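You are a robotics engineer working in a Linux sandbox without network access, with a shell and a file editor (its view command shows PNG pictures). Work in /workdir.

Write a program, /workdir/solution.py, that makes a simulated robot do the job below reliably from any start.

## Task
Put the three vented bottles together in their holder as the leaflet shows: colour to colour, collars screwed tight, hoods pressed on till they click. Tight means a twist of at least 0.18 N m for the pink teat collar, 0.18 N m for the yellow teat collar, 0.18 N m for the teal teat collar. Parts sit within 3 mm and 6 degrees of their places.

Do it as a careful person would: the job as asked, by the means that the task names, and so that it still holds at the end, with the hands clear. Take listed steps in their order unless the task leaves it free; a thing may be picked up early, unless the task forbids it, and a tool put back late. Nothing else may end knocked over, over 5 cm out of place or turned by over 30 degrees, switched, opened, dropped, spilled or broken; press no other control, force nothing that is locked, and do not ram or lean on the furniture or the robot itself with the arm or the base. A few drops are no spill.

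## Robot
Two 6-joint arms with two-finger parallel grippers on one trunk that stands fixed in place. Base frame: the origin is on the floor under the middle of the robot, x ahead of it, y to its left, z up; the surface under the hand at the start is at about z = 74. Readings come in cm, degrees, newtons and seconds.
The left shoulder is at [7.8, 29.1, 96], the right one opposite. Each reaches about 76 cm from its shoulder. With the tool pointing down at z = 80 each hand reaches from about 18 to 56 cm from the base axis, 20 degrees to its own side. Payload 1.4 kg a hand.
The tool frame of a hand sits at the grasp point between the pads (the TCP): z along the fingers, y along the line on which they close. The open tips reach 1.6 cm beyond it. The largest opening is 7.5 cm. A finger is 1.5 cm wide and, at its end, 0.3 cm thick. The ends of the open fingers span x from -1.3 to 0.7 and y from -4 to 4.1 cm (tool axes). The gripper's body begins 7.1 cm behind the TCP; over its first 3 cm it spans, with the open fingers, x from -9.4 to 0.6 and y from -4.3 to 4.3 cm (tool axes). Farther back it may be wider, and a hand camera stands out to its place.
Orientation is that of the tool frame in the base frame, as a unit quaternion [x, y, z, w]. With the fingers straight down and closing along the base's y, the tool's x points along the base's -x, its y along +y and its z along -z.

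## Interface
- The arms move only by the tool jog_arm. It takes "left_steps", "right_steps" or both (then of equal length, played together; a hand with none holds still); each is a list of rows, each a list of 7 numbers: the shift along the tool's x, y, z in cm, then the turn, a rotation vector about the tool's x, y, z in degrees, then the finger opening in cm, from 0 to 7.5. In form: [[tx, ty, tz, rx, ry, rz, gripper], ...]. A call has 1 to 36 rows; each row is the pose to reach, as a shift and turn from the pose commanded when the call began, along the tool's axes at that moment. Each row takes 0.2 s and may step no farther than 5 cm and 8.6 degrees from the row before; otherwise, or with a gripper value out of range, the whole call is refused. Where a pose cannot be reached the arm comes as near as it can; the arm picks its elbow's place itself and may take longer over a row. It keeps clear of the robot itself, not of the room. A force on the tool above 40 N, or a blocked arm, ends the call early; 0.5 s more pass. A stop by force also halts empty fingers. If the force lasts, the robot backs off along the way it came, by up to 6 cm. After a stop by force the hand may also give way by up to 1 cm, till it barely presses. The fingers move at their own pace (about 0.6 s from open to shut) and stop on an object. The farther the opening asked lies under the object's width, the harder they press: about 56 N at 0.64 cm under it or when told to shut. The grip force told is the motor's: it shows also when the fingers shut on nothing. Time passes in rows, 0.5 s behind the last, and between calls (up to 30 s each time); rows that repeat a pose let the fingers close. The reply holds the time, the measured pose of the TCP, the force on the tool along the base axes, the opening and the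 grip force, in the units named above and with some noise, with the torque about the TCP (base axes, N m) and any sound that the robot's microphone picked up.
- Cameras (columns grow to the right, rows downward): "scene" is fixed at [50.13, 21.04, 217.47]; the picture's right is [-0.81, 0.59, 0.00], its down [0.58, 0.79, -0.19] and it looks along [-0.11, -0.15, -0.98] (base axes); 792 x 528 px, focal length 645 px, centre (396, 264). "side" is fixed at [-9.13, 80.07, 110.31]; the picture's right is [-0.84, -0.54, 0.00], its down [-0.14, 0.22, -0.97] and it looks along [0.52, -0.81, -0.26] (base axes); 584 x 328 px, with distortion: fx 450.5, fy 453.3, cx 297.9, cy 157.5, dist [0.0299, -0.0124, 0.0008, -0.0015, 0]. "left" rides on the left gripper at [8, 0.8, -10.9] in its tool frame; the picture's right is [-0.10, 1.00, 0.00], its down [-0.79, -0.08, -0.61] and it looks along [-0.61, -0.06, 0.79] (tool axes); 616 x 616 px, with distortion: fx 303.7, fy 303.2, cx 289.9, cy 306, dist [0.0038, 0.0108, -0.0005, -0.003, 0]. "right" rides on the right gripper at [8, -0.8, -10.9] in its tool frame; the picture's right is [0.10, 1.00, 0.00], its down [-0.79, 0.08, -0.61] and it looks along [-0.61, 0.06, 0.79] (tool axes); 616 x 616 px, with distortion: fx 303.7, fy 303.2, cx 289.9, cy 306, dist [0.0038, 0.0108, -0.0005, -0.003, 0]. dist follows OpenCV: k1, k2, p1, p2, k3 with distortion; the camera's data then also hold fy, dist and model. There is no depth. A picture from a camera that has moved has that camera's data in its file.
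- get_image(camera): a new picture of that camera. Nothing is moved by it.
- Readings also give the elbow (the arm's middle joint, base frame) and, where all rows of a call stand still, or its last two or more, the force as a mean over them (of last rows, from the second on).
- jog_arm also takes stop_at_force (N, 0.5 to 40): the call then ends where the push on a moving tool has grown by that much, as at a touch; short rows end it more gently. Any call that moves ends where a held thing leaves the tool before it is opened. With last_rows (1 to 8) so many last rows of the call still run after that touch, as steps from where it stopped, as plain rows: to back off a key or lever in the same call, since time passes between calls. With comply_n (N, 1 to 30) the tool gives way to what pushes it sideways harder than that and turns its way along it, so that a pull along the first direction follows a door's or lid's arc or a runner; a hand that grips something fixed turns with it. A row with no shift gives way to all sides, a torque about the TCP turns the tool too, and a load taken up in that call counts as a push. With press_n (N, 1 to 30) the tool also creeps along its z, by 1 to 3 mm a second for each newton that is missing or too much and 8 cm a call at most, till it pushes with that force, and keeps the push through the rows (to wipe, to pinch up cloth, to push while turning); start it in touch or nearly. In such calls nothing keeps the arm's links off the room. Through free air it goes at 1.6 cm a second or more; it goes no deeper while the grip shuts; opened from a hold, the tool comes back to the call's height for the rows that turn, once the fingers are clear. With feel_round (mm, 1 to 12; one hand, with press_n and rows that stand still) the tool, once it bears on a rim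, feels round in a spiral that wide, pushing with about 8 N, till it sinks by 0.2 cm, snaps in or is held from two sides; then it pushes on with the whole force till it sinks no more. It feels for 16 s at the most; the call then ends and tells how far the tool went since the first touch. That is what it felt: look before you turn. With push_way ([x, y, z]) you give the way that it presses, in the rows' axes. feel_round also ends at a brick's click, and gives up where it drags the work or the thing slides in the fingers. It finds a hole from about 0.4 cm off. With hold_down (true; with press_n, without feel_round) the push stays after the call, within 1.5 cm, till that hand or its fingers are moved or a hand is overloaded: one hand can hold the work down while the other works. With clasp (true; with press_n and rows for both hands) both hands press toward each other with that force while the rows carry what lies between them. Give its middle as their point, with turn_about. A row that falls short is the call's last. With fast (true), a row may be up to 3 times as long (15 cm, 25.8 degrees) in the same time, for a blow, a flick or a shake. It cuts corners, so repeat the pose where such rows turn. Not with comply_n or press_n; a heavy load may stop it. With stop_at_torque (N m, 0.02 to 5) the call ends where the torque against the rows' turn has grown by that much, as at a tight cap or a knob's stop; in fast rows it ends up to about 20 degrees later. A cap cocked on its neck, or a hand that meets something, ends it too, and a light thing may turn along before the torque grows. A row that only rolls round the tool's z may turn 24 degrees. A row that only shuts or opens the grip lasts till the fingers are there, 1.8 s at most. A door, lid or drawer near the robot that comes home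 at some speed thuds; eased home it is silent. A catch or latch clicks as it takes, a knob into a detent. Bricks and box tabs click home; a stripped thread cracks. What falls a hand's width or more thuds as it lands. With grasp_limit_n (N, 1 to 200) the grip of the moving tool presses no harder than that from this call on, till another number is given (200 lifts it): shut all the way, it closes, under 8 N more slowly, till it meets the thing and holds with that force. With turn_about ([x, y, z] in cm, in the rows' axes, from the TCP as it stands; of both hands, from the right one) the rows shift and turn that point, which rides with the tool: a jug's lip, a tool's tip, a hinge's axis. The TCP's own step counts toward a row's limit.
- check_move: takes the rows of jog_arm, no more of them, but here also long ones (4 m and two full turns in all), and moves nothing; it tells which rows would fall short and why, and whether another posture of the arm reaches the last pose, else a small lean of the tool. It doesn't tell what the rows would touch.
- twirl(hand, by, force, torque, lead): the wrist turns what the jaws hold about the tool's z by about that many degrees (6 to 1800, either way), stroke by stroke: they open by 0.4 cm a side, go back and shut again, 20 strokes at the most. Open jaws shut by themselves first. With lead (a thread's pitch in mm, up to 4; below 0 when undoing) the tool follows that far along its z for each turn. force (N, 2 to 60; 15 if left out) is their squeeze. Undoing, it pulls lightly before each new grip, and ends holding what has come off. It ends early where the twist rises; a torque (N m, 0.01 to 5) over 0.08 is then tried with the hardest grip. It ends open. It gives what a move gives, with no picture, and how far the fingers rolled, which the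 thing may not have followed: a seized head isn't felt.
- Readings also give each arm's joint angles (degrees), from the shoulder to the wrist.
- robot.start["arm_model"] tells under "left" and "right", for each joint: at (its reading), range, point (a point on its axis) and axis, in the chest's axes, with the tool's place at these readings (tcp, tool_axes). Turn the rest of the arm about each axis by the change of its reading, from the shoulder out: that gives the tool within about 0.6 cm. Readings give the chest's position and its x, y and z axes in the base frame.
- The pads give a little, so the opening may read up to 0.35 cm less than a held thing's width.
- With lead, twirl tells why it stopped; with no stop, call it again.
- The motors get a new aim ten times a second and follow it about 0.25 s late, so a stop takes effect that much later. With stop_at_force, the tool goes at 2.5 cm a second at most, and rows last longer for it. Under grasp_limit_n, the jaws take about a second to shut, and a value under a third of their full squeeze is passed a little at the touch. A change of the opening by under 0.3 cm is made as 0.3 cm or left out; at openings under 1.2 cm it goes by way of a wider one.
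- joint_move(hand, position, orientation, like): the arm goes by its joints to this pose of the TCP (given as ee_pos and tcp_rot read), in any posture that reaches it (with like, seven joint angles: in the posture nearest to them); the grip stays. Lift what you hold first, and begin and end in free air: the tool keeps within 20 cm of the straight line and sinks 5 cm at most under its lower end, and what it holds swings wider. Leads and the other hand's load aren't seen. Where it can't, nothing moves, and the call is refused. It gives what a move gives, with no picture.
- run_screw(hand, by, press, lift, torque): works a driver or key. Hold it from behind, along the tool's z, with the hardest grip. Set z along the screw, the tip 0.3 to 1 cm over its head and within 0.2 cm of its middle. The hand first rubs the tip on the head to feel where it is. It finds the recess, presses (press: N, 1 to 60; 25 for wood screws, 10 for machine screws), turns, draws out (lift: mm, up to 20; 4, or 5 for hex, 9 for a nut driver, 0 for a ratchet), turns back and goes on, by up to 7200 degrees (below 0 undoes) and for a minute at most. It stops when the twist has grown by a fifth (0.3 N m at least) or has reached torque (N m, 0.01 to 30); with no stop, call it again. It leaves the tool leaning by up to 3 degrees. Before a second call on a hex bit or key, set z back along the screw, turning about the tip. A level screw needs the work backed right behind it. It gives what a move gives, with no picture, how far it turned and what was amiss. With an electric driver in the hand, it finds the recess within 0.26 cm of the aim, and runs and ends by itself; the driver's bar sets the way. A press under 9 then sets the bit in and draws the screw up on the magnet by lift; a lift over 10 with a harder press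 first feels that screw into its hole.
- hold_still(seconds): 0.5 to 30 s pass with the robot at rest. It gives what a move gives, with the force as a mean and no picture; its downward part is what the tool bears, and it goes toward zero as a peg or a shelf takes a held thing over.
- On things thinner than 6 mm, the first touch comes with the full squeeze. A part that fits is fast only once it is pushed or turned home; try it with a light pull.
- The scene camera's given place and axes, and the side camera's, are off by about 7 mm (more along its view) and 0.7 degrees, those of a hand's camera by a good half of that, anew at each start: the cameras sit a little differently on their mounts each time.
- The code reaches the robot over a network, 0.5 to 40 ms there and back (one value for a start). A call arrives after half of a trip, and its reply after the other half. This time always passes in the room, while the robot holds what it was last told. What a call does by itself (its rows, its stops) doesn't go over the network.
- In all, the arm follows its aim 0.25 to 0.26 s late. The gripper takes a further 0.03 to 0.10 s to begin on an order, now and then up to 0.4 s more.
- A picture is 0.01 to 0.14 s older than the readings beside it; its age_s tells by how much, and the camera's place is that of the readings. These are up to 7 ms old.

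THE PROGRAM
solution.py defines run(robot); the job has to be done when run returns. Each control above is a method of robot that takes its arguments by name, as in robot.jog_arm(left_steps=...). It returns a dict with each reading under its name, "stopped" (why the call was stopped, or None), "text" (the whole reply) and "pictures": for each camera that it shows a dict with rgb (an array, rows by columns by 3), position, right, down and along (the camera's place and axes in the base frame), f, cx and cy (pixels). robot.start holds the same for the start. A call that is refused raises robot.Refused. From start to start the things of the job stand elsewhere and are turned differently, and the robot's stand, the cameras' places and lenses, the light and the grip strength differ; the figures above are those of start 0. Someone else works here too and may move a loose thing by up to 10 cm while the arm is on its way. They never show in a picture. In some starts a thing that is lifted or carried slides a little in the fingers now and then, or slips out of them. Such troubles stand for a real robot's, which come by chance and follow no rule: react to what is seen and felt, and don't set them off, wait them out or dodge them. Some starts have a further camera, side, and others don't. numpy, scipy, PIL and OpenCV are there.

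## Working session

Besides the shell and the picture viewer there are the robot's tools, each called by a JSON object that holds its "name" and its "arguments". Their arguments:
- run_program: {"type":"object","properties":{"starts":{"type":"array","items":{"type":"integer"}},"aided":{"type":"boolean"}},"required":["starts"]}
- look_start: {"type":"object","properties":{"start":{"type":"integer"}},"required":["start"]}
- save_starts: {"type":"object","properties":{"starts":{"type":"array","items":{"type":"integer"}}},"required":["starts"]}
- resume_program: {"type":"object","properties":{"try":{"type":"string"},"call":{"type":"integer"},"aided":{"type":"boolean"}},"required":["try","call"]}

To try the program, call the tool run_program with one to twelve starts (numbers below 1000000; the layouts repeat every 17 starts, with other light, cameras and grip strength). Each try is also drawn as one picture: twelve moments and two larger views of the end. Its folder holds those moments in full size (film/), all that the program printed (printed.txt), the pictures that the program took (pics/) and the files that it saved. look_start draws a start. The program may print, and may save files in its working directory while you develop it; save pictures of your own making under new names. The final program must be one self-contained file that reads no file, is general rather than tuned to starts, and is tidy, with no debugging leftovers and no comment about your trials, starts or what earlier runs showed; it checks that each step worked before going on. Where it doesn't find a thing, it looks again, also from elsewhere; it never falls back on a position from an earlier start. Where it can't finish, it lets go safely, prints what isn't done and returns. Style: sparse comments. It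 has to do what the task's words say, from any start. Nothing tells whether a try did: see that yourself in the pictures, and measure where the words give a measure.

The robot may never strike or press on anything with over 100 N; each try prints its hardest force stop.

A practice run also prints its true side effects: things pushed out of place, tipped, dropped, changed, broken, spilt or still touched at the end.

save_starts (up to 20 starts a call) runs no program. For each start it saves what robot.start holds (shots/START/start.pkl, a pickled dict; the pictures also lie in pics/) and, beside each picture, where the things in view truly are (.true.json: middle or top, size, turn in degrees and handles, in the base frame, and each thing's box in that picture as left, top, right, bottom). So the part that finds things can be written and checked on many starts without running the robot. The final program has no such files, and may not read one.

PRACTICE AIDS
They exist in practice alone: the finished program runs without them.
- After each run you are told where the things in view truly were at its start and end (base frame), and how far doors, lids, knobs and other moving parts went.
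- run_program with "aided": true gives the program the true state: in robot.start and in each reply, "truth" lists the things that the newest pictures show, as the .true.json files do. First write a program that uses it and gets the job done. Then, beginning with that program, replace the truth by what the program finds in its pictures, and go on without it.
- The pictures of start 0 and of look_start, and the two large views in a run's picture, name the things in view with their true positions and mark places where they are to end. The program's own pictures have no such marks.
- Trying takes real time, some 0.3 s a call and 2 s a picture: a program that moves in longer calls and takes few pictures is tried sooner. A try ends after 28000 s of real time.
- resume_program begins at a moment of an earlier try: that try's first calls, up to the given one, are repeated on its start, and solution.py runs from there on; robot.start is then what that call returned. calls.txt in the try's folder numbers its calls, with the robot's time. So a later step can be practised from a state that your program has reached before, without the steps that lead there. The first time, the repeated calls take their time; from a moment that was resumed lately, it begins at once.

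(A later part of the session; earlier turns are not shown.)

```bash
cd /workdir/dev; ls -la; cat mk.sh; cat p1_geom.py p2_view.py p3_holder.py
```

```text
total 196
drwxr-xr-x 2 agent agent  4096 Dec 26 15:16 .
drwxr-xr-x 9 agent agent  4096 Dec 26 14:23 ..
-rw-r--r-- 1 agent agent 21188 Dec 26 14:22 _t.py
-rw-r--r-- 1 agent agent  3905 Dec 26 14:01 base.py
-rw-r--r-- 1 agent agent  1460 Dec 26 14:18 col.py
-rw-r--r-- 1 agent agent  3757 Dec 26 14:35 dbg.py
-rw-r--r-- 1 agent agent  1494 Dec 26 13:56 e1.py
-rw-r--r-- 1 agent agent  1438 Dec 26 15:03 e10.py
-rw-r--r-- 1 agent agent  1408 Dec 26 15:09 e11.py
-rw-r--r-- 1 agent agent  2644 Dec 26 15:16 e12.py
-rw-r--r-- 1 agent agent  1150 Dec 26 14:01 e2.py
-rw-r--r-- 1 agent agent  1592 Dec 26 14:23 e3.py
-rw-r--r-- 1 agent agent  1620 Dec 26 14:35 e4.py
-rw-r--r-- 1 agent agent   777 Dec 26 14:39 e5.py
-rw-r--r-- 1 agent agent  1313 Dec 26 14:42 e6.py
-rw-r--r-- 1 agent agent  2255 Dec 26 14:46 e7.py
-rw-r--r-- 1 agent agent  1095 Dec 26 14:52 e8.py
-rw-r--r-- 1 agent agent   857 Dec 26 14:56 e9.py
-rw-r--r-- 1 agent agent  2193 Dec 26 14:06 efit.py
-rw-r--r-- 1 agent agent   977 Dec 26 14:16 fing.py
-rw-r--r-- 1 agent agent  3189 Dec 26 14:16 fing2.py
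-rw-r--r-- 1 agent agent   486 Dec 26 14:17 fr.py
-rw-r--r-- 1 agent agent  4217 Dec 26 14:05 hfit.py
-rw-r--r-- 1 agent agent  2301 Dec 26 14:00 kin0.py
-rw-r--r-- 1 agent agent  2391 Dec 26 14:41 load.py
-rwxr-xr-x 1 agent agent   478 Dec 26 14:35 mk.sh
-rw-r--r-- 1 agent agent   778 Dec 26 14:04 mont.py
-rw-r--r-- 1 agent agent   457 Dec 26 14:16 mount.pkl
-rw-r--r-- 1 agent agent  1414 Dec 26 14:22 p1_geom.py
-rw-r--r-- 1 agent agent  6525 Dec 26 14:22 p2_view.py
-rw-r--r-- 1 agent agent  3880 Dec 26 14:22 p3_holder.py
-rw-r--r-- 1 agent agent  9742 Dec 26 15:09 p4_arm.py
-rw-r--r-- 1 agent agent  7525 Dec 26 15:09 p5_rig.py
-rw-r--r-- 1 agent agent  3721 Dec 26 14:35 p6_parts.py
-rw-r--r-- 1 agent agent  2852 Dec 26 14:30 pfit.py
-rw-r--r-- 1 agent agent   625 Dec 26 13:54 summ.py
-rw-r--r-- 1 agent agent  1365 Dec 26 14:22 t1.py
-rw-r--r-- 1 agent agent   826 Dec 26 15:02 t2.py
-rw-r--r-- 1 agent agent  1495 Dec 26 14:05 vis0.py
#!/bin/sh
# mk.sh exp.py [run mark]
cd /workdir/dev; cat p[0-9]_*.py dbg.py $1 > ../solution.py
if [ -n "$2" ]; then python3 - $2 $3 >> ../solution.py <<'EOP'
import sys,glob,pickle,zlib,base64
d=glob.glob(f'/workdir/runs/{sys.argv[1]}_*')[0]; n,s=pickle.load(open(d+'/log.pkl','rb'))['marks'][sys.argv[2]]
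print(f"\nSTATE={base64.b64encode(zlib.compress(s)).decode()!r}\nFIRST={n}"); print('resume',d,'call',n,file=sys.stderr)
EOP
fi
python3 -m py_compile ../solution.py; date
"""Assembles three vented baby bottles in their holder: bottles, vent tubes, collars, hoods."""
import cv2
import numpy as np
from scipy.ndimage import gaussian_filter1d, maximum_filter
from scipy.optimize import least_squares
from scipy.spatial.transform import Rotation

TABLE = 74.0
COLOURS = ("pink", "yellow", "teal")
UP = np.array([0.0, 0.0, 1.0])
OPEN = 7.5


class Trouble(Exception):
    """A step did not work out."""


def rot(vector):
    return cv2.Rodrigues(np.radians(np.asarray(vector, float)))[0]


def rotvec(matrix):
    return Rotation.from_matrix(matrix).as_rotvec(degrees=True)


def unit(vector):
    return vector / np.linalg.norm(vector, axis=-1, keepdims=True)


def wrap(angle):
    return (angle + 180.0) % 360.0 - 180.0


def bearing(vector):
    return float(np.degrees(np.arctan2(vector[1], vector[0])))


def attitude(heading, lean):
    """Tool pointing down with level jaws, its tip leaning towards the heading."""
    return rot([0, 0, heading]) @ rot([0, -lean, 0]) @ np.diag([-1.0, 1.0, -1.0])


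def heading_of(axes):
    return bearing(axes[:, 1]) - 90.0


def upright(axis):
    """The smallest turn that takes the vertical to this axis."""
    normal = np.cross(UP, axis)
    size = np.linalg.norm(normal)
    return rot(normal / max(size, 1e-9) * np.degrees(np.arctan2(size, axis[2])))


def tilt_of(axis):
    return float(np.degrees(np.arccos(np.clip(axis[2], -1, 1))))


# ---------------------------------------------------------------- pictures

def ramp(value, low, high):
    return np.clip((value - low) / (high - low), 0, 1)


class View:
    """One picture, with its colour maps and the pose of its camera."""

    def __init__(self, picture):
        self.rgb = cv2.GaussianBlur(picture["rgb"].astype(np.float32), (0, 0), 0.6)
        self.size = np.array(self.rgb.shape[1::-1])
        self.position = np.array(picture["position"], float)
        axes = np.array([picture["right"], picture["down"], picture["along"]], float).T
        self.axes = Rotation.from_matrix(axes).as_matrix()
        self.focal = np.array([picture["f"], picture.get("fy", picture["f"])], float)
        self.centre = np.array([picture["cx"], picture["cy"]], float)
        self.dist = np.array(picture.get("dist", [0] * 5), float)
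        self.hidden = np.zeros(self.rgb.shape[:2], np.float32)
        hsv = cv2.cvtColor(cv2.GaussianBlur(self.rgb, (0, 0), 0.7) / 255, cv2.COLOR_RGB2HSV)
        hue, sat, val = hsv[..., 0], hsv[..., 1], hsv[..., 2]
        red = wrap(hue)
        lit = ramp(val, 0.06, 0.12)
        yellowness = (np.minimum(red, 50) - 30) / 10 + (sat - 0.6) / 0.2
        self.maps = {
            "pink": ramp(red, -50, -40) * ramp(red, 14, 6) * ramp(sat, 0.16, 0.28) * lit,
            "yellow": ramp(yellowness, 1.0, 1.6) * ramp(red, 30, 34) * ramp(red, 70, 60) * lit,
            "teal": ramp(hue, 110, 140) * ramp(hue, 192, 186) * ramp(sat, 0.2, 0.35) * lit,
            "blue": ramp(hue, 184, 192) * ramp(hue, 235, 225) * ramp(sat, 0.2, 0.35) * lit,
            "pale": ramp(sat, 0.45, 0.33) * ramp(val, 0.2, 0.3),
            "wood": ramp(red, 12, 18) * ramp(red, 46, 42) * ramp(sat, 0.25, 0.35),
        }

    def project(self, points, position=None, axes=None):
        local = (points - (self.position if position is None else position)) @ (self.axes if axes is None else axes)
        depth = np.maximum(local[..., 2], 0.5)
        x, y = np.clip(local[..., 0] / depth, -3, 3), np.clip(local[..., 1] / depth, -3, 3)
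        r, (k1, k2, p1, p2, k3) = x * x + y * y, self.dist
        gain = 1 + r * (k1 + r * (k2 + r * k3))
        bent = np.stack([x * gain + 2 * p1 * x * y + p2 * (r + 2 * x * x),
                         y * gain + p1 * (r + 2 * y * y) + 2 * p2 * x * y], -1)
        return bent * self.focal + self.centre

    def sample(self, image, pixels):
        grid = pixels.reshape(-1, pixels.shape[-2], 2).astype(np.float32)
        values = cv2.remap(image, grid, None, cv2.INTER_LINEAR, borderMode=cv2.BORDER_REPLICATE)
        return values.reshape(pixels.shape[:-1] + image.shape[2:])

    def visible(self, pixels):
        inside = ((pixels > 3) & (pixels < self.size - 4)).all(-1)
        return inside & (self.sample(self.hidden, pixels) < 0.01)

    def edges(self, pixels, normals, colour, reach):
        """Offset along each outward normal to where the colour ends, and the strength of that edge."""
        steps = np.arange(-reach - 2.5, reach + 2.51, 0.25)
        line = pixels[:, None] + steps[None, :, None] * normals[:, None]
        slope = np.linalg.norm(gaussian_filter1d(self.sample(self.rgb, line), 2.5, axis=1, order=1), axis=2) * 4
        score = slope[:, 10:-10]
        if colour:
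            share = self.sample(self.maps[colour], line)
            score = score * np.clip(share[:, :-20] - share[:, 20:], 0, 1) ** 0.5
        steps = steps[10:-10]
        best = (score * np.exp(-0.5 * (steps / reach) ** 2)).argmax(1)
        rows = np.arange(len(best))
        for _ in range(4):
            near = np.clip(best[:, None] + [0, -1, 1], 0, len(steps) - 1)
            best = near[rows, slope[rows[:, None], near + 10].argmax(1)]
        before, peak, after = (slope[rows, best + 10 + k] for k in (-1, 0, 1))
        fine = np.clip(0.5 * (before - after) / np.minimum(before - 2 * peak + after, -1e-6), -0.5, 0.5)
        strength = np.where((best > 0) & (best < len(steps) - 1), score[rows, best], 0)
        return steps[best] + 0.25 * fine, strength


def circle(radius, height, angles):
    return np.stack([radius * np.cos(angles), radius * np.sin(angles), np.full(len(angles), height)], -1)


def fit_outline(view, outline, place, start, spread, reaches):
    """Fits the pose parameters of a model to the edges in a picture.

    outline(x) lists (points, tangents, outward directions, colour) in the model's frame, and
    place(x, points) gives their pixels. Returns the parameters, their covariance, the share of
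    the visible outline that lies on edges, and the share that is visible.
    """
    x, spread = np.array(start, float), np.array(spread, float)
    information, matched, shown = np.diag(spread ** -2), 0.0, 0.0
    for reach in reaches:
        points, targets, normals, found, seen = [], [], [], [], []
        for where, tangent, outward, colour in outline(x):
            pixels = place(x, where)
            along = place(x, where + 0.01 * tangent) - pixels
            normal = unit(along[:, ::-1] * [1, -1] + 1e-12)
            normal *= np.where(((place(x, where + 0.01 * outward) - pixels) * normal).sum(1) < 0, -1, 1)[:, None]
            offset, strength = view.edges(pixels, normal, colour, reach)
            target = pixels + offset[:, None] * normal
            clear = view.visible(pixels) & view.visible(target)
            points.append(where)
            targets.append(target)
            normals.append(normal)
            seen.append(clear)
            found.append(clear & (strength > 3) & (colour is not None or reach < 5))
        points, targets, normals, found, seen = map(np.concatenate, (points, targets, normals, found, seen))
        if found.sum() < 10:
            return x, np.diag(spread ** 2), 0.0, seen.mean()
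        points, targets, normals = points[found], targets[found], normals[found]

        def misfit(trial):
            return ((place(trial, points) - targets) * normals).sum(1)

        slopes = np.stack([(misfit(x + 1e-3 * step) - misfit(x)) / 1e-3 for step in np.eye(len(x))], 1)
        for _ in range(6):
            miss = misfit(x)
            weight = 1 / (1 + (miss / max(0.5, reach / 4)) ** 2) / max(1.0, reach / 3) ** 2
            information = slopes.T @ (slopes * weight[:, None]) + np.diag(spread ** -2)
            x = x - np.linalg.solve(information, slopes.T @ (weight * miss) + (x - start) / spread ** 2)
        matched, shown = (np.abs(misfit(x)) < 1.2).sum() / seen.sum(), seen.mean()
    return x, np.linalg.inv(information), matched, shown


# ---------------------------------------------------------------- the holder

HOLDER_TOP = TABLE + 3.7
HOLE_AT = dict(zip(COLOURS, (-8.0, 0.0, 8.0)))
RING = (2.82, 3.43)


def holder_outline():
    angles = np.radians(np.arange(0, 360, 6))
    radial, tangent = circle(1, 0, angles), circle(1, 0, angles + np.pi / 2)
    outline = [(circle(radius, 0, angles) + [at, 0, 0], tangent, side * radial, colour)
               for colour, at in HOLE_AT.items() for radius, side in zip(RING, (-1, 1))]
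    for half, along, across, count in ((11.5, [1, 0, 0], [0, 4.0, 0], 30), (3.5, [0, 1, 0], [12.0, 0, 0], 12)):
        run = np.linspace(-half, half, count)[:, None] * along
        for side in (-1, 1):
            out = np.tile(side * np.array(across), (count, 1))
            outline.append((run + out, np.tile(along, (count, 1)), out, None))
    return outline


HOLDER_OUTLINE = holder_outline()


def on_holder(holder, points):
    """Base coordinates of points given from the middle of the holder's top; holder is (x, y, yaw)."""
    return np.asarray(points, float) @ rot([0, 0, holder[2]]).T + [holder[0], holder[1], HOLDER_TOP]


def fit_holder(view, guess, reaches=(10, 6, 3, 2)):
    holder, _, matched, shown = fit_outline(view, lambda x: HOLDER_OUTLINE, lambda x, p: view.project(on_holder(x, p)),
                                            guess, [3, 3, 15], reaches)
    return holder, matched * min(1, shown / 0.5)


def find_holder(view):
    """Looks for the three coloured rings in a row, anywhere on the table."""
    cell = 0.25
    xs, ys = np.arange(15, 75, cell), np.arange(-40, 40, cell)
    grid = np.stack([*np.meshgrid(xs, ys, indexing="ij"), np.full((len(xs), len(ys)), HOLDER_TOP)], -1)
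    pixels = view.project(grid)
    radius = np.hypot(*np.mgrid[-18:19, -18:19]) * cell
    ring, beside = np.abs(radius - 3.1) < 0.35, (np.abs(radius - 4.1) < 0.3) | (np.abs(radius - 2.0) < 0.3)
    kernel = (ring / ring.sum() - beside / beside.sum()).astype(np.float32)
    rings = {c: cv2.dilate(cv2.filter2D(view.sample(view.maps[c], pixels), -1, kernel), np.ones((3, 3)))
             for c in COLOURS}
    trials = []
    for yaw in range(-180, 180, 2):
        total = 0
        for colour, at in HOLE_AT.items():
            shift = np.round(-at / cell * rot([0, 0, yaw])[:2, 0]).astype(int)
            total = total + np.sqrt(np.maximum(np.roll(rings[colour], shift, (0, 1)), 0))
        i, j = np.unravel_index(total.argmax(), total.shape)
        trials.append((total[i, j], xs[i], ys[j], yaw))
    holder, quality = fit_holder(view, max(trials)[1:], (4, 3, 2))
    return holder if quality > 0.45 else None


def camera_from_holder(view, holder, slack):
    """The camera's true pose from the holder's outline; slack is how far off its aim may be, in degrees."""
    angles = np.radians(np.arange(0, 360, 12))
    rings = {c: on_holder(holder, circle(3.12, 0, angles) + [at, 0, 0]) for c, at in HOLE_AT.items()}
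    soft = {c: cv2.GaussianBlur(view.maps[c], (0, 0), 1.5) - cv2.GaussianBlur(view.maps[c], (0, 0), 8) for c in COLOURS}
    aims = [[a, b, 0] for a in np.arange(-slack, slack + 0.1, 0.6) for b in np.arange(-slack, slack + 0.1, 0.6)]
    scores = [sum(view.sample(soft[c], view.project(rings[c], axes=view.axes @ rot(aim))).sum() for c in COLOURS)
              for aim in aims]
    aimed = view.axes @ rot(aims[int(np.argmax(scores))])
    middle = on_holder(holder, [0, 0, 0])

    def pose(x):
        return middle + rot(x[3:]) @ (view.position - middle) + x[:3], rot(x[3:]) @ aimed

    x, cover, matched, shown = fit_outline(view, lambda x: HOLDER_OUTLINE,
                                           lambda x, p: view.project(on_holder(holder, p), *pose(x)),
                                           np.zeros(6), [3, 3, 3, 8, 8, 8], (14, 10, 7, 4, 3, 2, 2))
    return (*pose(x), cover) if matched > 0.6 and shown > 0.55 else None
```

```bash
cd /workdir/dev; cat p4_arm.py p5_rig.py
```

```text
# ---------------------------------------------------------------- the arms

JOINTS = [0, 1, 3, 4, 5, 6]
PIVOT = np.array([40.0, 0.0, 80.0])
# Joint zeros, shift and turn of the arm's foot, sag of the three lifting joints, camera mount.
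ERROR_SPREAD = np.array([2, 2.5, 2.5, 5, 3, 3] + [2.5, 2.5, 1.5, 1.5, 1.5, 2.5] + [0.6] * 3 + [0.06] * 3 + [0.15] * 3)
STIFFNESS = np.array([80, 80, 80, 10, 10, 10.0])
FINGER_BACK = np.array([[0.6, 0.32], [0, 0.42], [-0.6, 0.52], [-1.2, 0.61], [-2, 0.9], [-5, 2.11]])


def finger_outline(width):
    """Outer front edge and inner rear edge of each finger, in the tool frame."""
    outline = []
    for side in (-1, 1):
        def outer(z):
            return np.stack([0.62 - 0.016 * z, side * (width / 2 + np.interp(-z, -FINGER_BACK[:, 0], FINGER_BACK[:, 1])), z], 1)

        def inner(z):
            return np.stack([np.interp(-z, [-0.3, 0.5, 3.5], [-1.41, -2.18, -4.71]), side * (width / 2 - 0.056 - 0.05 * z), z], 1)

        for edge, z, out in ((outer, np.linspace(0.5, -4.9, 28), side), (inner, np.linspace(0.2, -3.4, 20), -side)):
            outline.append((edge(z), edge(z - 0.05) - edge(z + 0.05), np.tile([0, out, 0], (len(z), 1)), "finger"))
    return outline


class Arm:
    """Kinematics of one arm, as its motors tell them and as they truly are."""

    def __init__(self, name, start):
        model, chest = start["arm_model"][name], np.array(start["chest position"])
        self.name = name
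        self.side = 1 if name == "left" else -1
        self.zero = np.array(model["at"], float)[JOINTS]
        self.limits = np.array(model["range"], float)[JOINTS]
        self.points = np.array(model["point"], float)[JOINTS] + chest
        self.directions = unit(np.array(model["axis"], float)[JOINTS])
        self.tip = np.array(model["tcp"]) + chest
        self.tip_axes = Rotation.from_matrix(np.array(model["tool_axes"]).T).as_matrix()
        self.error = np.zeros(len(ERROR_SPREAD))
        self.width = OPEN
        self.update(start)
        self.aim = self.goal = self.joints
        self.drag, self.sag = np.zeros(6), np.zeros(6)
        self.friction = np.array([0.2, 0.85, 0.65, 0.4, 0.45, 0.45])
        view = View(start["pictures"][name])
        position, axes = self.chain(self.joints)[:2]
        self.mount = axes.T @ (view.position - position), axes.T @ view.axes
        self.given_mount = self.mount

    def update(self, reply):
        self.read = (np.array(reply[self.name + "_ee_pos"], float),
                     Rotation.from_quat(reply[self.name + "_tcp_rot"]).as_matrix())
        angles = np.array(reply[self.name + "_joint angles"], float)[JOINTS]
        position, _, points, directions = self.chain(angles)
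        slopes = np.radians(np.cross(directions, position - points).T)
        self.joints = angles + slopes.T @ np.linalg.solve(slopes @ slopes.T + 0.04 * np.eye(3), self.read[0] - position)
        self.opening = float(reply[self.name + "_width"])
        self.squeeze = float(reply[self.name + "_grasp_force"])
        self.force = np.array(reply[self.name + "_ft_force"], float)
        self.torque = np.array(reply[self.name + "_wrist_torque"], float)

    def learn(self, rate):
        """Adapts the friction and sag of the joints to where a free move came to rest."""
        lag = np.clip(self.goal - self.joints, -1, 1) * (np.abs(self.drag) > 0.99)
        self.friction = np.clip(self.friction + 0.6 * rate * lag * self.drag, 0.05, 2.5)
        self.sag = self.sag + 0.4 * rate * lag

    def chain(self, joints):
        axes, shift, points, directions = np.eye(3), np.zeros(3), [], []
        for point, direction, angle in zip(self.points, self.directions, joints - self.zero):
            points.append(axes @ point + shift)
            directions.append(axes @ direction)
            axes = axes @ rot(direction * angle)
            shift = points[-1] - axes @ point
        return axes @ self.tip + shift, axes @ self.tip_axes, np.array(points), np.array(directions)

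    def true_chain(self, joints, error=None):
        error = self.error if error is None else error
        upper, fore, hand = np.radians(np.cumsum(joints[1:4]))
        loads = np.array([np.sin(upper) + np.sin(fore), np.sin(fore), np.sin(hand)])
        position, axes, points, directions = self.chain(joints + error[:6] + np.r_[0, error[12:15] * loads, 0, 0])
        turn = rot(error[9:12])
        shift = PIVOT - turn @ PIVOT + error[6:9]
        return turn @ position + shift, turn @ axes, points @ turn.T + shift, directions @ turn.T

    def give(self, joints, push):
        """How far the joints yield, in degrees, when the fingertips push with this force."""
        position, axes, points, directions = self.true_chain(joints)
        return np.degrees(np.cross(directions, position + axes[:, 2] - points) @ push / 100 / STIFFNESS)

    def tool(self, joints=None, error=None):
        return self.true_chain(self.joints if joints is None else joints, error)[:2]

    def camera(self, joints=None, error=None):
        error = self.error if error is None else error
        position, axes = self.tool(joints, error)
        return position + axes @ (self.mount[0] + error[15:18]), axes @ rot(error[18:21]) @ self.mount[1]

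    def mark(self, view):
        """Gives a picture of this hand its true pose, and masks what the gripper hides."""
        half, shapes = self.opening / 2, [[[0.8, -6.5, -6.3], [0.8, 6.5, -6.3], [0.8, 6.5, -11], [0.8, -6.5, -11]]]
        for side in (-1, 1):
            tip = [[0.65, -0.1, 1.7], [-0.7, -0.1, 1.7], [0.65, 0.35, 1.7], [-1.5, -0.1, 0.3]]
            for shape in (tip + [[-2.5, -0.1, -1.2], [0.7, 0.65, -1.2]],
                          [[0.7, 0.65, -1.2], [-1.5, -0.1, 0.3], [-7, -0.1, -6.3], [0.75, -0.1, -7],
                           [0.75, 2.45, -7], [0.7, 2.45, -5.6]]):
                shapes.append((np.array(shape) + [0, half, 0]) * [1, side, 1])
        for shape in shapes:
            pixels = view.project(np.array(shape), *self.mount)
            cv2.fillConvexPoly(view.hidden, cv2.convexHull(np.round(pixels).astype(np.int32)), 1)
        view.hidden = cv2.dilate(view.hidden, np.ones((5, 5)))
        view.position, view.axes = self.camera()

    def azimuth(self, position):
        return bearing(position - self.points[0])

    def solve(self, position, axes, guess=None, margin=3.0):
        """Joint readings at which the tool truly has this pose, or None."""
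        if guess is None:
            azimuth = self.azimuth(position)
            guess = [-self.side * azimuth, 25, 90, 45, 90, self.side * wrap(heading_of(axes) - azimuth)]
        joints = np.array(guess, float)
        for _ in range(30):
            at, facing, points, directions = self.true_chain(joints)
            miss = np.r_[position - at, 20 * cv2.Rodrigues(axes @ facing.T)[0].ravel()]
            if np.abs(miss).max() < 0.003:
                free = min((joints - self.limits[:, 0]).min(), (self.limits[:, 1] - joints).min())
                return joints if free > margin and joints[2] > 25 else None
            slopes = np.vstack([np.cross(directions, at - points).T, 20 * directions.T])
            step = np.degrees(np.linalg.solve(slopes.T @ slopes + 0.3 * np.eye(6), slopes.T @ miss))
            joints += step * min(1, 25 / np.abs(step).max())
            joints[2] = max(joints[2], 15)
        return None

    def fit_mount(self, views):
        """Finds how the camera sits on the hand from the open fingers in its pictures."""
        blend = View({"rgb": np.mean([view.rgb for view in views], 0), "position": self.given_mount[0],
                      **dict(zip(("right", "down", "along"), self.given_mount[1].T)),
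                      "f": views[0].focal[0], "fy": views[0].focal[1], "dist": views[0].dist,
                      "cx": views[0].centre[0], "cy": views[0].centre[1]})
        level = np.log(cv2.GaussianBlur(2.5 * blend.rgb.max(2) - 1.5 * blend.rgb.min(2), (0, 0), 0.7) + 20)
        blend.maps["finger"] = -level
        outline = finger_outline(OPEN)
        points, outward = (np.concatenate([part[k] for part in outline]) for k in (0, 2))
        rise = cv2.Sobel(cv2.GaussianBlur(level, (0, 0), 2), -1, 1, 0)
        shifts = np.stack(np.meshgrid(*[np.arange(-1.3, 1.31, 0.13)] * 3), -1).reshape(-1, 3)
        scores = (blend.sample(rise, blend.project(points[None] - shifts[:, None])) * outward[:, 1]).sum(1)

        def pose(x):
            return blend.position + x[:3], rot(x[3:]) @ blend.axes

        x, _, matched, _ = fit_outline(blend, lambda x: outline, lambda x, p: blend.project(p, *pose(x)),
                                       np.r_[shifts[scores.argmax()], 0, 0, 0], [0.5] * 3 + [0.25] * 3, (5, 3, 2, 2))
        if matched < 0.5:
            raise Trouble(f"the {self.name} camera does not show its fingers clearly")
        self.mount = pose(x)

    def fit_error(self, sights, middle):
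        """Fits the arm's errors to camera poses measured on the holder; returns each sight's misfit."""
        play = np.diag([0.06] * 3 + [0.12] * 3) ** 2
        scales = [np.linalg.inv(np.linalg.cholesky(4 * cover + play)) for *_, cover in sights]

        def misfit(scaled):
            rows = []
            for (joints, position, axes, _), scale in zip(sights, scales):
                at, facing = self.camera(joints, scaled * ERROR_SPREAD)
                turn = axes @ facing.T
                rows.append(scale @ np.r_[position - middle - turn @ (at - middle), rotvec(turn)])
            return np.r_[np.ravel(rows), scaled]

        result = least_squares(misfit, self.error / ERROR_SPREAD, max_nfev=8)
        self.error = result.x * ERROR_SPREAD
        return np.linalg.norm(result.fun[:-len(ERROR_SPREAD)].reshape(-1, 6), axis=1)


# ---------------------------------------------------------------- moving and looking

class Rig:
    def __init__(self, robot):
        self.robot = robot
        self.left, self.right = Arm("left", robot.start), Arm("right", robot.start)
        self.arms = (self.left, self.right)
        self.holder = None
        self.heard = ""

    def call(self, tool, **arguments):
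        reply = getattr(self.robot, tool)(**arguments)
        for arm in self.arms:
            arm.update(reply)
        self.heard += reply["text"]
        return reply

    def rows(self, arm, aims):
        origin, facing = arm.chain(arm.aim)[:2]
        poses = [arm.chain(aim)[:2] for aim in aims]
        return [[*map(float, facing.T @ (at - origin)), *map(float, rotvec(facing.T @ axes)), float(arm.width)]
                for at, axes in poses]

    def play(self, arm, goals, pushes=None, **options):
        """Moves through joint angles, leading each joint by its friction; returns why it stopped short, or None."""
        aims, last = [], arm.aim
        for goal, push in zip(goals, np.broadcast_to(0 if pushes is None else pushes, (len(goals), 3))):
            arm.drag, arm.goal = np.clip(arm.drag + (goal - arm.goal) / 0.25, -1, 1), goal
            aim = goal + arm.drag * arm.friction + arm.sag + arm.give(goal, push)
            (p0, r0), (p1, r1) = arm.chain(last)[:2], arm.chain(aim)[:2]
            count = int(max(np.linalg.norm(p1 - p0) / 4.8, np.linalg.norm(rotvec(r0.T @ r1)) / 8.3)) + 1
            aims += [last + (aim - last) * k / count for k in range(1, count + 1)]
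            last = aim
        for first in range(0, len(aims), 36):
            chunk = aims[first:first + 36]
            reply = self.call("jog_arm", **{arm.name + "_steps": self.rows(arm, chunk)}, **options)
            arm.aim = chunk[-1]
            if reply["stopped"] or "out of reach" in reply["text"]:
                arm.aim = arm.goal = arm.joints
                return reply["stopped"] or "out of reach"
        return None

    def settle(self, arm, position, axes, tolerance=0.1):
        """Comes down on a pose, and again until friction lets the tool rest close to it."""
        goal, high = arm.solve(position, axes, margin=0.5), arm.solve(position + 2 * UP, axes, margin=0.5)
        if goal is None or high is None:
            raise Trouble(f"the {arm.name} hand cannot reach {np.round(position)}")
        back = np.where(goal - high < -0.2, -1, 1) * np.maximum(np.abs(goal - high), arm.friction + 0.7)
        for _ in range(6):
            self.play(arm, [goal - back * share for share in (1, 1, 0.6, 0.25, 0, 0)])
            arm.learn(0.4)
            if np.linalg.norm((arm.tool()[0] - position) * [1, 1, 0.3]) < tolerance:
                break

    def resync(self, arm, position, axes):
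        """Goes to a nearby pose in free air by a call that needs no knowledge of the present command."""
        goal = arm.solve(position, axes, arm.joints, margin=0.5)
        at, facing = arm.chain(goal)[:2]
        self.call("joint_move", hand=arm.name, position=at.tolist(), like=np.insert(goal, 2, 0).tolist(),
                  orientation=Rotation.from_matrix(facing).as_quat().tolist())
        arm.aim = arm.goal = goal
        arm.drag = np.zeros(6)

    def route(self, arm, start, position, axes, step=3.5, turn=6.5):
        """Joint angles along a way that swings round the shoulder from these joint angles to a pose."""
        goal = arm.solve(position, axes, margin=0.5)
        if goal is None:
            raise Trouble(f"the {arm.name} hand cannot reach {np.round(position)}")
        ends, tilts = [], []
        for at, facing in (arm.tool(start), (position, axes)):
            azimuth = arm.azimuth(at)
            heading = azimuth + wrap(heading_of(facing) - azimuth)
            ends.append(np.array([azimuth, np.linalg.norm((at - arm.points[0])[:2]), at[2], heading]))
            tilts.append(rot([0, 0, -heading]) @ facing)
        change, tilt = ends[1] - ends[0], rotvec(tilts[1] @ tilts[0].T)
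        length = np.linalg.norm([np.radians(change[0]) * max(ends[0][1], ends[1][1]), *change[1:3]])
        count = int(1.25 * max(length / step, np.hypot(change[3], np.linalg.norm(tilt)) / turn)) + 1
        path, joints = [], start
        for k in range(1, count):
            share = k / count - 0.25 * np.sin(2 * np.pi * k / count) / (2 * np.pi)
            azimuth, radius, height, heading = ends[0] + share * change
            at = np.r_[arm.points[0][:2] + radius * rot([0, 0, azimuth])[:2, 0], height]
            found = arm.solve(at, rot([0, 0, heading]) @ rot(share * tilt) @ tilts[0], joints, margin=0.5)
            joints = joints + (goal - joints) / (count - k + 1) if found is None else found
            path.append(joints)
        return path + [goal]

    def move(self, arm, position, axes, step=3.5, turn=6.5, **options):
        path = self.route(arm, arm.goal, np.asarray(position, float), axes, step, turn)
        stopped = self.play(arm, path + path[-1:], **options)
        if not stopped and len(path) > 3 and step > 2:
            arm.learn(0.15)
        return stopped

    def grip(self, arm, width, force=200):
        arm.width = width
        self.call("jog_arm", **{arm.name + "_steps": [[0, 0, 0, 0, 0, 0, float(width)]] * 2}, grasp_limit_n=force)

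    def look(self, arm):
        view = View(self.robot.get_image(camera=arm.name)["pictures"][arm.name])
        arm.mark(view)
        return view

    def overview(self):
        return View(self.robot.get_image(camera="scene")["pictures"]["scene"])

    def viewpoint(self, arm, target, height, offset, lean, angle):
        """A tool pose at this height from which the camera sees the target at this angle beyond the tool's z."""
        heading = arm.azimuth(target) + offset
        axes = attitude(heading, lean)
        lens = axes @ arm.mount[0]
        back = (height + lens[2] - target[2]) * np.tan(np.radians(lean + angle))
        position = np.r_[target[:2] - back * rot([0, 0, heading])[:2, 0] - lens[:2], height]
        return position, axes

    def park(self, arm):
        self.move(arm, [28, arm.side * 40, 100], attitude(arm.side * 20, 5))

    def calibrate(self, arm):
        """Learns the arm's errors from views of the holder in varied postures."""
        middle = on_holder(self.holder, [0, 0, 0])
        shots = []
        for height, offset, lean, angle in ((97, 0, 12, 22), (93, 0, 30, 10), (92, 45, 22, 15), (92, 75, 8, 18),
                                            (90, 0, 12, 20), (92, -75, 8, 18), (92, -45, 22, 15), (90, 0, 42, 12),
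                                            (96, 0, 22, 22)):
            for extra in (0, 6, 12):
                position, axes = self.viewpoint(arm, middle, height, offset, lean + extra, angle)
                if arm.solve(position, axes, margin=7) is not None:
                    self.move(arm, position, axes)
                    shots.append((self.look(arm), arm.joints))
                    break
        arm.fit_mount([view for view, _ in shots])
        sights = []
        for view, joints in shots + shots:
            view.position, view.axes = arm.camera(joints)
            seen = camera_from_holder(view, self.holder, 3 if sights else 11)
            if seen:
                sights = [sight for sight in sights if sight[0] is not joints] + [(joints, *seen)]
                misfits = arm.fit_error(sights, middle)
        note(arm.name, 'calibration', len(shots), misfits, arm.error, arm.mount[0] - arm.given_mount[0])
```

```bash
cd /workdir/dev; cat p6_parts.py dbg.py e12.py load.py
```

```text
# ---------------------------------------------------------------- the parts

# Profiles as (radius, height, colour from here on); "own" stands for the part's own colour.
PROFILES = {
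    "bottle": [(0, 0, "pale"), (2.35, 0, "pale"), (2.42, 0.3, "pale"), (2.42, 5.45, "own"), (2.42, 7.68, "pale"),
               (2.42, 7.8, "pale"), (1.77, 8.78, "pale"), (1.77, 10.3, "pale"), (0, 10.3, "pale")],
    "vent": [(0, 0, "own"), (0.36, 0, "own"), (0.36, 6.0, "own"), (1.2, 7.6, "own"), (1.2, 8.48, "own"),
             (1.71, 8.48, "own"), (1.71, 8.67, "own"), (0.9, 8.67, "own"), (0.9, 10.04, "own"), (0, 10.04, "own")],
    "collar": [(0, 0, "own"), (2.23, 0, "own"), (2.23, 1.32, "own"), (1.96, 1.42, "own"), (1.96, 2.0, "own"),
               (1.43, 2.0, "pale"), (1.49, 2.56, "pale"), (1.34, 3.13, "pale"), (0.52, 3.98, "pale"),
               (0.61, 4.73, "pale"), (0.41, 5.13, "pale"), (0, 5.13, "pale")],
    "hood": [(0, 0, "own"), (2.21, 0, "own"), (2.17, 2.35, "own"), (1.79, 4.06, "own"), (1.32, 4.5, "own"),
             (0, 4.5, "own")],
}


def contour(profile, colour, eye, gap=0.15):
    """The edges that a turned part shows to an eye, in the part's frame, in the form fit_outline takes."""
    shape = np.array([corner[:2] for corner in profile], float)
    paints = [colour if corner[2] == "own" else corner[2] for corner in profile]
    steps = np.diff(shape, axis=0)
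    normals = unit(steps[:, ::-1] * [1, -1])
    distance, towards = np.hypot(*eye[:2]) + 1e-6, np.arctan2(eye[1], eye[0])
    lift = normals[:, 0] * shape[:-1, 0] + normals[:, 1] * (shape[:-1, 1] - eye[2])
    spans = np.arccos(np.clip(lift / np.maximum(normals[:, 0] * distance, 1e-9), -1, 1))
    edges = []

    def add(radius, height, angles, tangent, normal, paint):
        radial = circle(1, 0, towards + angles)
        around = circle(1, 0, towards + angles + np.pi / 2)
        points = radial * np.reshape(radius, (-1, 1)) + np.reshape(height, (-1, 1)) * UP
        along = around if tangent is None else radial * tangent[0] + UP * tangent[1]
        edges.append((points, along, radial * normal[0] + UP * normal[1], paint))

    def arc(k, first, last, normal, paint):
        count = int((last - first) * shape[k, 0] / gap)
        if count:
            angles = first + (last - first) * (np.arange(count) + 0.5) / count
            add(*shape[k], np.r_[angles, -angles], None, normal, paint)

    for k, (step, normal, span) in enumerate(zip(steps, normals, spans)):
        count = int(np.linalg.norm(step) / gap)
        if 0 < span < np.pi and count:
            run = np.tile(shape[k] + (np.arange(count)[:, None] + 0.5) / count * step, (2, 1))
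            add(*run.T, np.repeat([span, -span], count), step, normal, paints[k])
        if k:
            if steps[k - 1, 0] * step[1] - steps[k - 1, 1] * step[0] > 0:
                paint = paints[k] if span > spans[k - 1] else paints[k - 1]
                arc(k, *sorted(spans[k - 1:k + 1]), normal + normals[k - 1], paint)
            if paints[k] != paints[k - 1]:
                arc(k, 0, min(spans[k - 1:k + 1]), -step if paints[k] == colour else steps[k - 1], colour)
    outline = []
    for paint in set(paints):
        group = [edge[:3] for edge in edges if edge[3] == paint]
        if group:
            points, tangents, outward = map(np.concatenate, zip(*group))
            rays = points[:, None] + unit(eye - points)[:, None] * np.arange(0.2, 7, 0.2)[:, None]
            inside = np.hypot(rays[..., 0], rays[..., 1]) < np.interp(rays[..., 2], shape[:, 1], shape[:, 0]) - 0.04
            clear = ~inside.any(1)
            if clear.any():
                outline.append((points[clear], tangents[clear], outward[clear], paint))
    return outline


import pickle, time, traceback, base64, zlib
np.set_printoptions(precision=2, suppress=True, linewidth=220)
LOG = []
STATE = None
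FIRST = 0
def note(*a):
    print(f'[{len(LOG)+FIRST}]', *[round(float(v),2) if isinstance(v,(float,np.floating)) else v for v in a])
def snapshot(rig):
    return pickle.dumps({k: v for k, v in rig.__dict__.items() if k not in ('robot', 'heard')})
class Spy:
    def __init__(s, robot):
        s.robot = robot; s.start = robot.start; s.Refused = robot.Refused; s.rig=None
        s.T = {}; s.take(robot.start); s.marks = {}
    def take(s, r):
        for t in r.get('truth', []): s.T[t['name']] = dict(t, at=len(LOG))
    def __getattr__(s, name):
        def f(**kw):
            r = getattr(s.robot, name)(**kw)
            s.take(r)
            lite = {k: v for k, v in r.items() if k != 'pictures'}
            lite['pictures'] = {c: {k: v for k, v in p.items() if k != 'rgb'} for c, p in r['pictures'].items()}
            st = None if s.rig is None else {a.name: dict(aim=a.aim.copy(), joints=a.joints.copy(), error=a.error.copy(), mount=a.mount, opening=a.opening) for a in s.rig.arms}
            if st: st['holder'] = s.rig.holder
            LOG.append((name, kw, lite, st))
            ex = [l for l in r['text'].split('\n') if not l.startswith(('left_','right_','chest','time','left joints','right joints','taken','every row'))]
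            if ex and name != 'check_move': note(name, *ex)
            return r
        return f
    def true(s, name):
        return [t for n, t in s.T.items() if name in n]
    def tell(s, *names):
        for n in names:
            for t in s.true(n): note('   TRUE', t['name'], t['centre'], 'yaw', t['yaw'], 'tilt', t['tilt'], t['foot_top_z'], '' if t['at'] == len(LOG) - 1 else 'OLD')
    def mark(s, tag):
        s.marks[tag] = (len(LOG) + FIRST, snapshot(s.rig)); note('MARK', tag)
def dump(spy):
    pickle.dump(dict(start=START, log=LOG, holder=spy.rig.holder, marks=spy.marks, first=FIRST), open('log.pkl', 'wb'))
def show(arm, tag=''):
    p, R = arm.tool()
    note(tag, arm.name, 'p', p, 'qerr', arm.joints - arm.aim, 'F', arm.force, 'T', arm.torque, 'w', arm.opening, arm.squeeze)
class _U(pickle.Unpickler):
    def find_class(s, m, n):
        return globals()[n] if n in ('Arm', 'Part') else super().find_class(m, n)
class _P(pickle.Pickler):
    pass
def snapshot(rig):
    def plain(v):
        if type(v).__name__ in ('Arm', 'Part'): return ('__obj__', type(v).__name__, id(v), plain({k: x for k, x in v.__dict__.items() if k != 'sights'}))
        if isinstance(v, dict): return {k: plain(x) for k, x in v.items()}
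        if isinstance(v, (list, tuple)): return type(v)(plain(x) for x in v)
        return v
    return pickle.dumps(plain({k: v for k, v in rig.__dict__.items() if k not in ('robot', 'heard')}))
def restore(data):
    seen = {}
    def make(v):
        if isinstance(v, tuple) and len(v) == 4 and isinstance(v[0], str) and v[0] == '__obj__':
            if v[2] not in seen:
                o = seen[v[2]] = object.__new__(globals()[v[1]]); o.__dict__.update(make(v[3]))
            return seen[v[2]]
        if isinstance(v, dict): return {k: make(x) for k, x in v.items()}
        if isinstance(v, (list, tuple)): return type(v)(make(x) for x in v)
        return v
    return make(pickle.loads(data))
def run(robot):
    global START
    spy = Spy(robot); START = dict(robot.start)
    if STATE:
        rig = object.__new__(RIG); rig.__dict__.update(restore(zlib.decompress(base64.b64decode(STATE)))); rig.robot = spy; rig.heard = ''
        START = None
    else: rig = RIG(spy)
    spy.rig = rig
    try: experiment(rig, spy)
    except Exception: print(traceback.format_exc())
    finally: dump(spy)
RIG = globals().get('Job', Rig)
def experiment(g, spy):
    L,R=g.left,g.right
    col='yellow'; lean=25
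    t=np.r_[43.9,3.3,75.1]; az=R.azimuth(t)
    along=rot([0,0,62])[:,0]
    def pose(off,s=0):
        T=rot(np.cross(UP,along)*12*s); ax=T@attitude(az+off,lean)
        return t+UP*(1.76+.49*s)+T@[0,0,10.25-1.76]-ax[:,2],ax
    def q(off,s=0): return R.solve(*pose(off,s),R.goal)
    def rep(tag,off,s=0):
        p,A=R.tool(); P,B=pose(off,s); a=rot(np.cross(UP,along)*12*s)[:,2]
        note(tag,'dp',p+A[:,2]-P-B[:,2],'dr',rotvec(A@B.T),'qerr',R.joints-R.aim,'F',R.force,'T',R.torque,'tw',(R.torque+np.cross(-A[:,2]/100,R.force))@a)
    def tr():
        spy.get_image(camera='side'); c,b,h=[spy.true(n)[0] for n in (col+' teat',col+' vented','holder')]
        note('   rel',wrap(c['yaw']-b['yaw']),'bottle',b['yaw'],b['centre'],b['tilt'],'holder',h['centre'],h['yaw'],h['tilt'])
    S=np.linspace(0,1,9)[1:]; F0=-3*UP+2*along; F=-12*UP+4*along
    g.play(R,[q(20,s) for s in S]+[q(20,1)]*2,F0); rep('tilt',20,1); tr()
    g.play(R,[R.goal]*5,[F0+(F-F0)*s for s in (.33,.66,1,1,1)]); rep('load',20,1); tr()
    off=20
    for k in range(12):
        off-=1.5; g.play(R,[q(off,1)]*4,F); rep(f'off{off}',off,1)
        if k%2: tr()
        if R.torque[2]>.45: break
    off+=2.5; g.play(R,[q(off,1)]*3,F0); g.play(R,[q(off,s) for s in S[::-1]]+[q(off,0)]*2,-3*UP); rep('up',off); tr()
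    g.play(R,[R.goal]*2); g.grip(R,6.2); p,ax=pose(off); g.move(R,p+[0,0,6],ax); tr(); g.grip(R,OPEN)
    spy.mark('tight')
    spy.get_image(camera='scene')
    c=np.r_[spy.true(col+' bottle hood')[0]['centre'][:2],TABLE+1.7]; ax=attitude(R.azimuth(c),lean); b=c-ax[:,2]
    g.move(R,[40,-20,95],attitude(10,lean)); g.move(R,[*b[:2],88],ax); g.settle(R,b+[0,0,4.5],ax); g.move(R,b,ax,step=1); show(R,'down')
    g.grip(R,0,30); show(R,'grip'); g.move(R,[40,-30,94],ax); g.look(R); spy.tell(col+' bottle hood'); note(R.tool()[0]+R.tool()[1][:,2]+[0,0,2.3-1.7])
    t=np.r_[spy.true(col+' teat')[0]['centre'][:2],85.6+1.7]; ax=attitude(R.azimuth(t),lean); h=t-ax[:,2]
    g.move(R,h+[0,0,5.5],ax); g.settle(R,h+[0,0,3.2],ax); g.look(R); spy.tell(col+' bottle hood',col+' teat')
    spy.mark('over')
    for z in (2,1,.5,0):
        st=g.move(R,h+[0,0,z],ax,step=.5); show(R,f'z{z} {st}')
    for F in (3,6,9,12,15,18,21,24):
        st=g.play(R,[R.goal]*3,-F*UP); show(R,f'F{F} {st}')
        if F%6==0: spy.get_image(camera='right'); spy.tell(col+' bottle hood',col+' teat')
        if 'click' in g.heard or st: break
    g.play(R,[R.goal]*4,[-F*UP*s for s in (.66,.33,0,0)]); g.grip(R,6.2); g.move(R,h+[0,0,6],ax); g.look(R); spy.tell(col+' bottle hood',col+' teat',col+' vented')
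import glob,pickle,sys,os
for f in sorted(glob.glob('/workdir/dev/p[0-9]_*.py')): exec(compile(open(f).read(),f,'exec'))
np.set_printoptions(precision=2, suppress=True, linewidth=220)
def note(*a): print(*a)
class Run:
    def __init__(s,d):
        s.d=d if '/' in d else glob.glob(f'/workdir/runs/{d}_*')[0]; s.L=pickle.load(open(s.d+'/log.pkl','rb')); s.log=s.L['log']; s.start=s.L['start'] or pickle.load(open('/workdir/shots/%s/start.pkl'%s.d.split('start')[-1],'rb'))
        s.files=sorted(f for f in glob.glob(s.d+'/pics/*.png') if not os.path.basename(f).startswith('000'))
        s.idx=[i for i,l in enumerate(s.log) if l[0]=='get_image']
        s.arms={n:Arm(n,s.start) for n in ('left','right')}
        s.by={int(os.path.basename(f)[:3]):(f,i) for f,i in zip(s.files,s.idx)}
    def truth(s,n=None):
        T={t['name']:t for t in s.start.get('truth',[])}
        for l in s.log[:(s.by[n][1]+1 if n else 0)]:
            T.update({t['name']:t for t in l[2].get('truth',[])})
        return T
    def view(s,n,final=True):
        f,i=s.by[n]; name,kw,r,st=s.log[i]; cam=kw['camera']
        pic=dict(r['pictures'][cam]); pic['rgb']=cv2.imread(f)[...,::-1]
        if cam in s.arms:
            a=s.arms[cam]; k=s.log[-1][3][cam] if final else st[cam]
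            a.joints=st[cam]['joints']; a.error=k['error']; a.mount=k['mount']; a.opening=st[cam]['opening']
            v=View(pic); a.mark(v); v.arm=a; v.tool=a.tool()
        else: v=View(pic)
        v.raw=pic['rgb']
        return v
def draw(v,items,centre=None,half=80,S=5):
    im=cv2.resize(np.ascontiguousarray(v.raw[...,::-1]),None,fx=S,fy=S,interpolation=cv2.INTER_CUBIC)
    im=(255*(im/255.)**0.7).astype(np.uint8)
    for px,col in items:
        for p in px: cv2.circle(im,tuple(np.round((p+.5)*S-.5).astype(int).clip(-9999,9999).tolist()),1,col,-1)
    if centre is not None:
        im=np.pad(im,((half*S,)*2,(half*S,)*2,(0,0))); c=np.round(centre*S).astype(int).clip(0,[im.shape[1]-2*half*S,im.shape[0]-2*half*S])
        im=im[c[1]:c[1]+2*half*S,c[0]:c[0]+2*half*S]
    return im
def sheet(ims,cols,out='/workdir/view/a.png'):
    H=max(i.shape[0] for i in ims);W=max(i.shape[1] for i in ims)
    ims=[np.pad(i,((0,H-i.shape[0]),(0,W-i.shape[1]),(0,0))) for i in ims]
    while len(ims)%cols: ims.append(ims[0]*0)
    cv2.imwrite(out,np.vstack([np.hstack(ims[i:i+cols]) for i in range(0,len(ims),cols)]))
```

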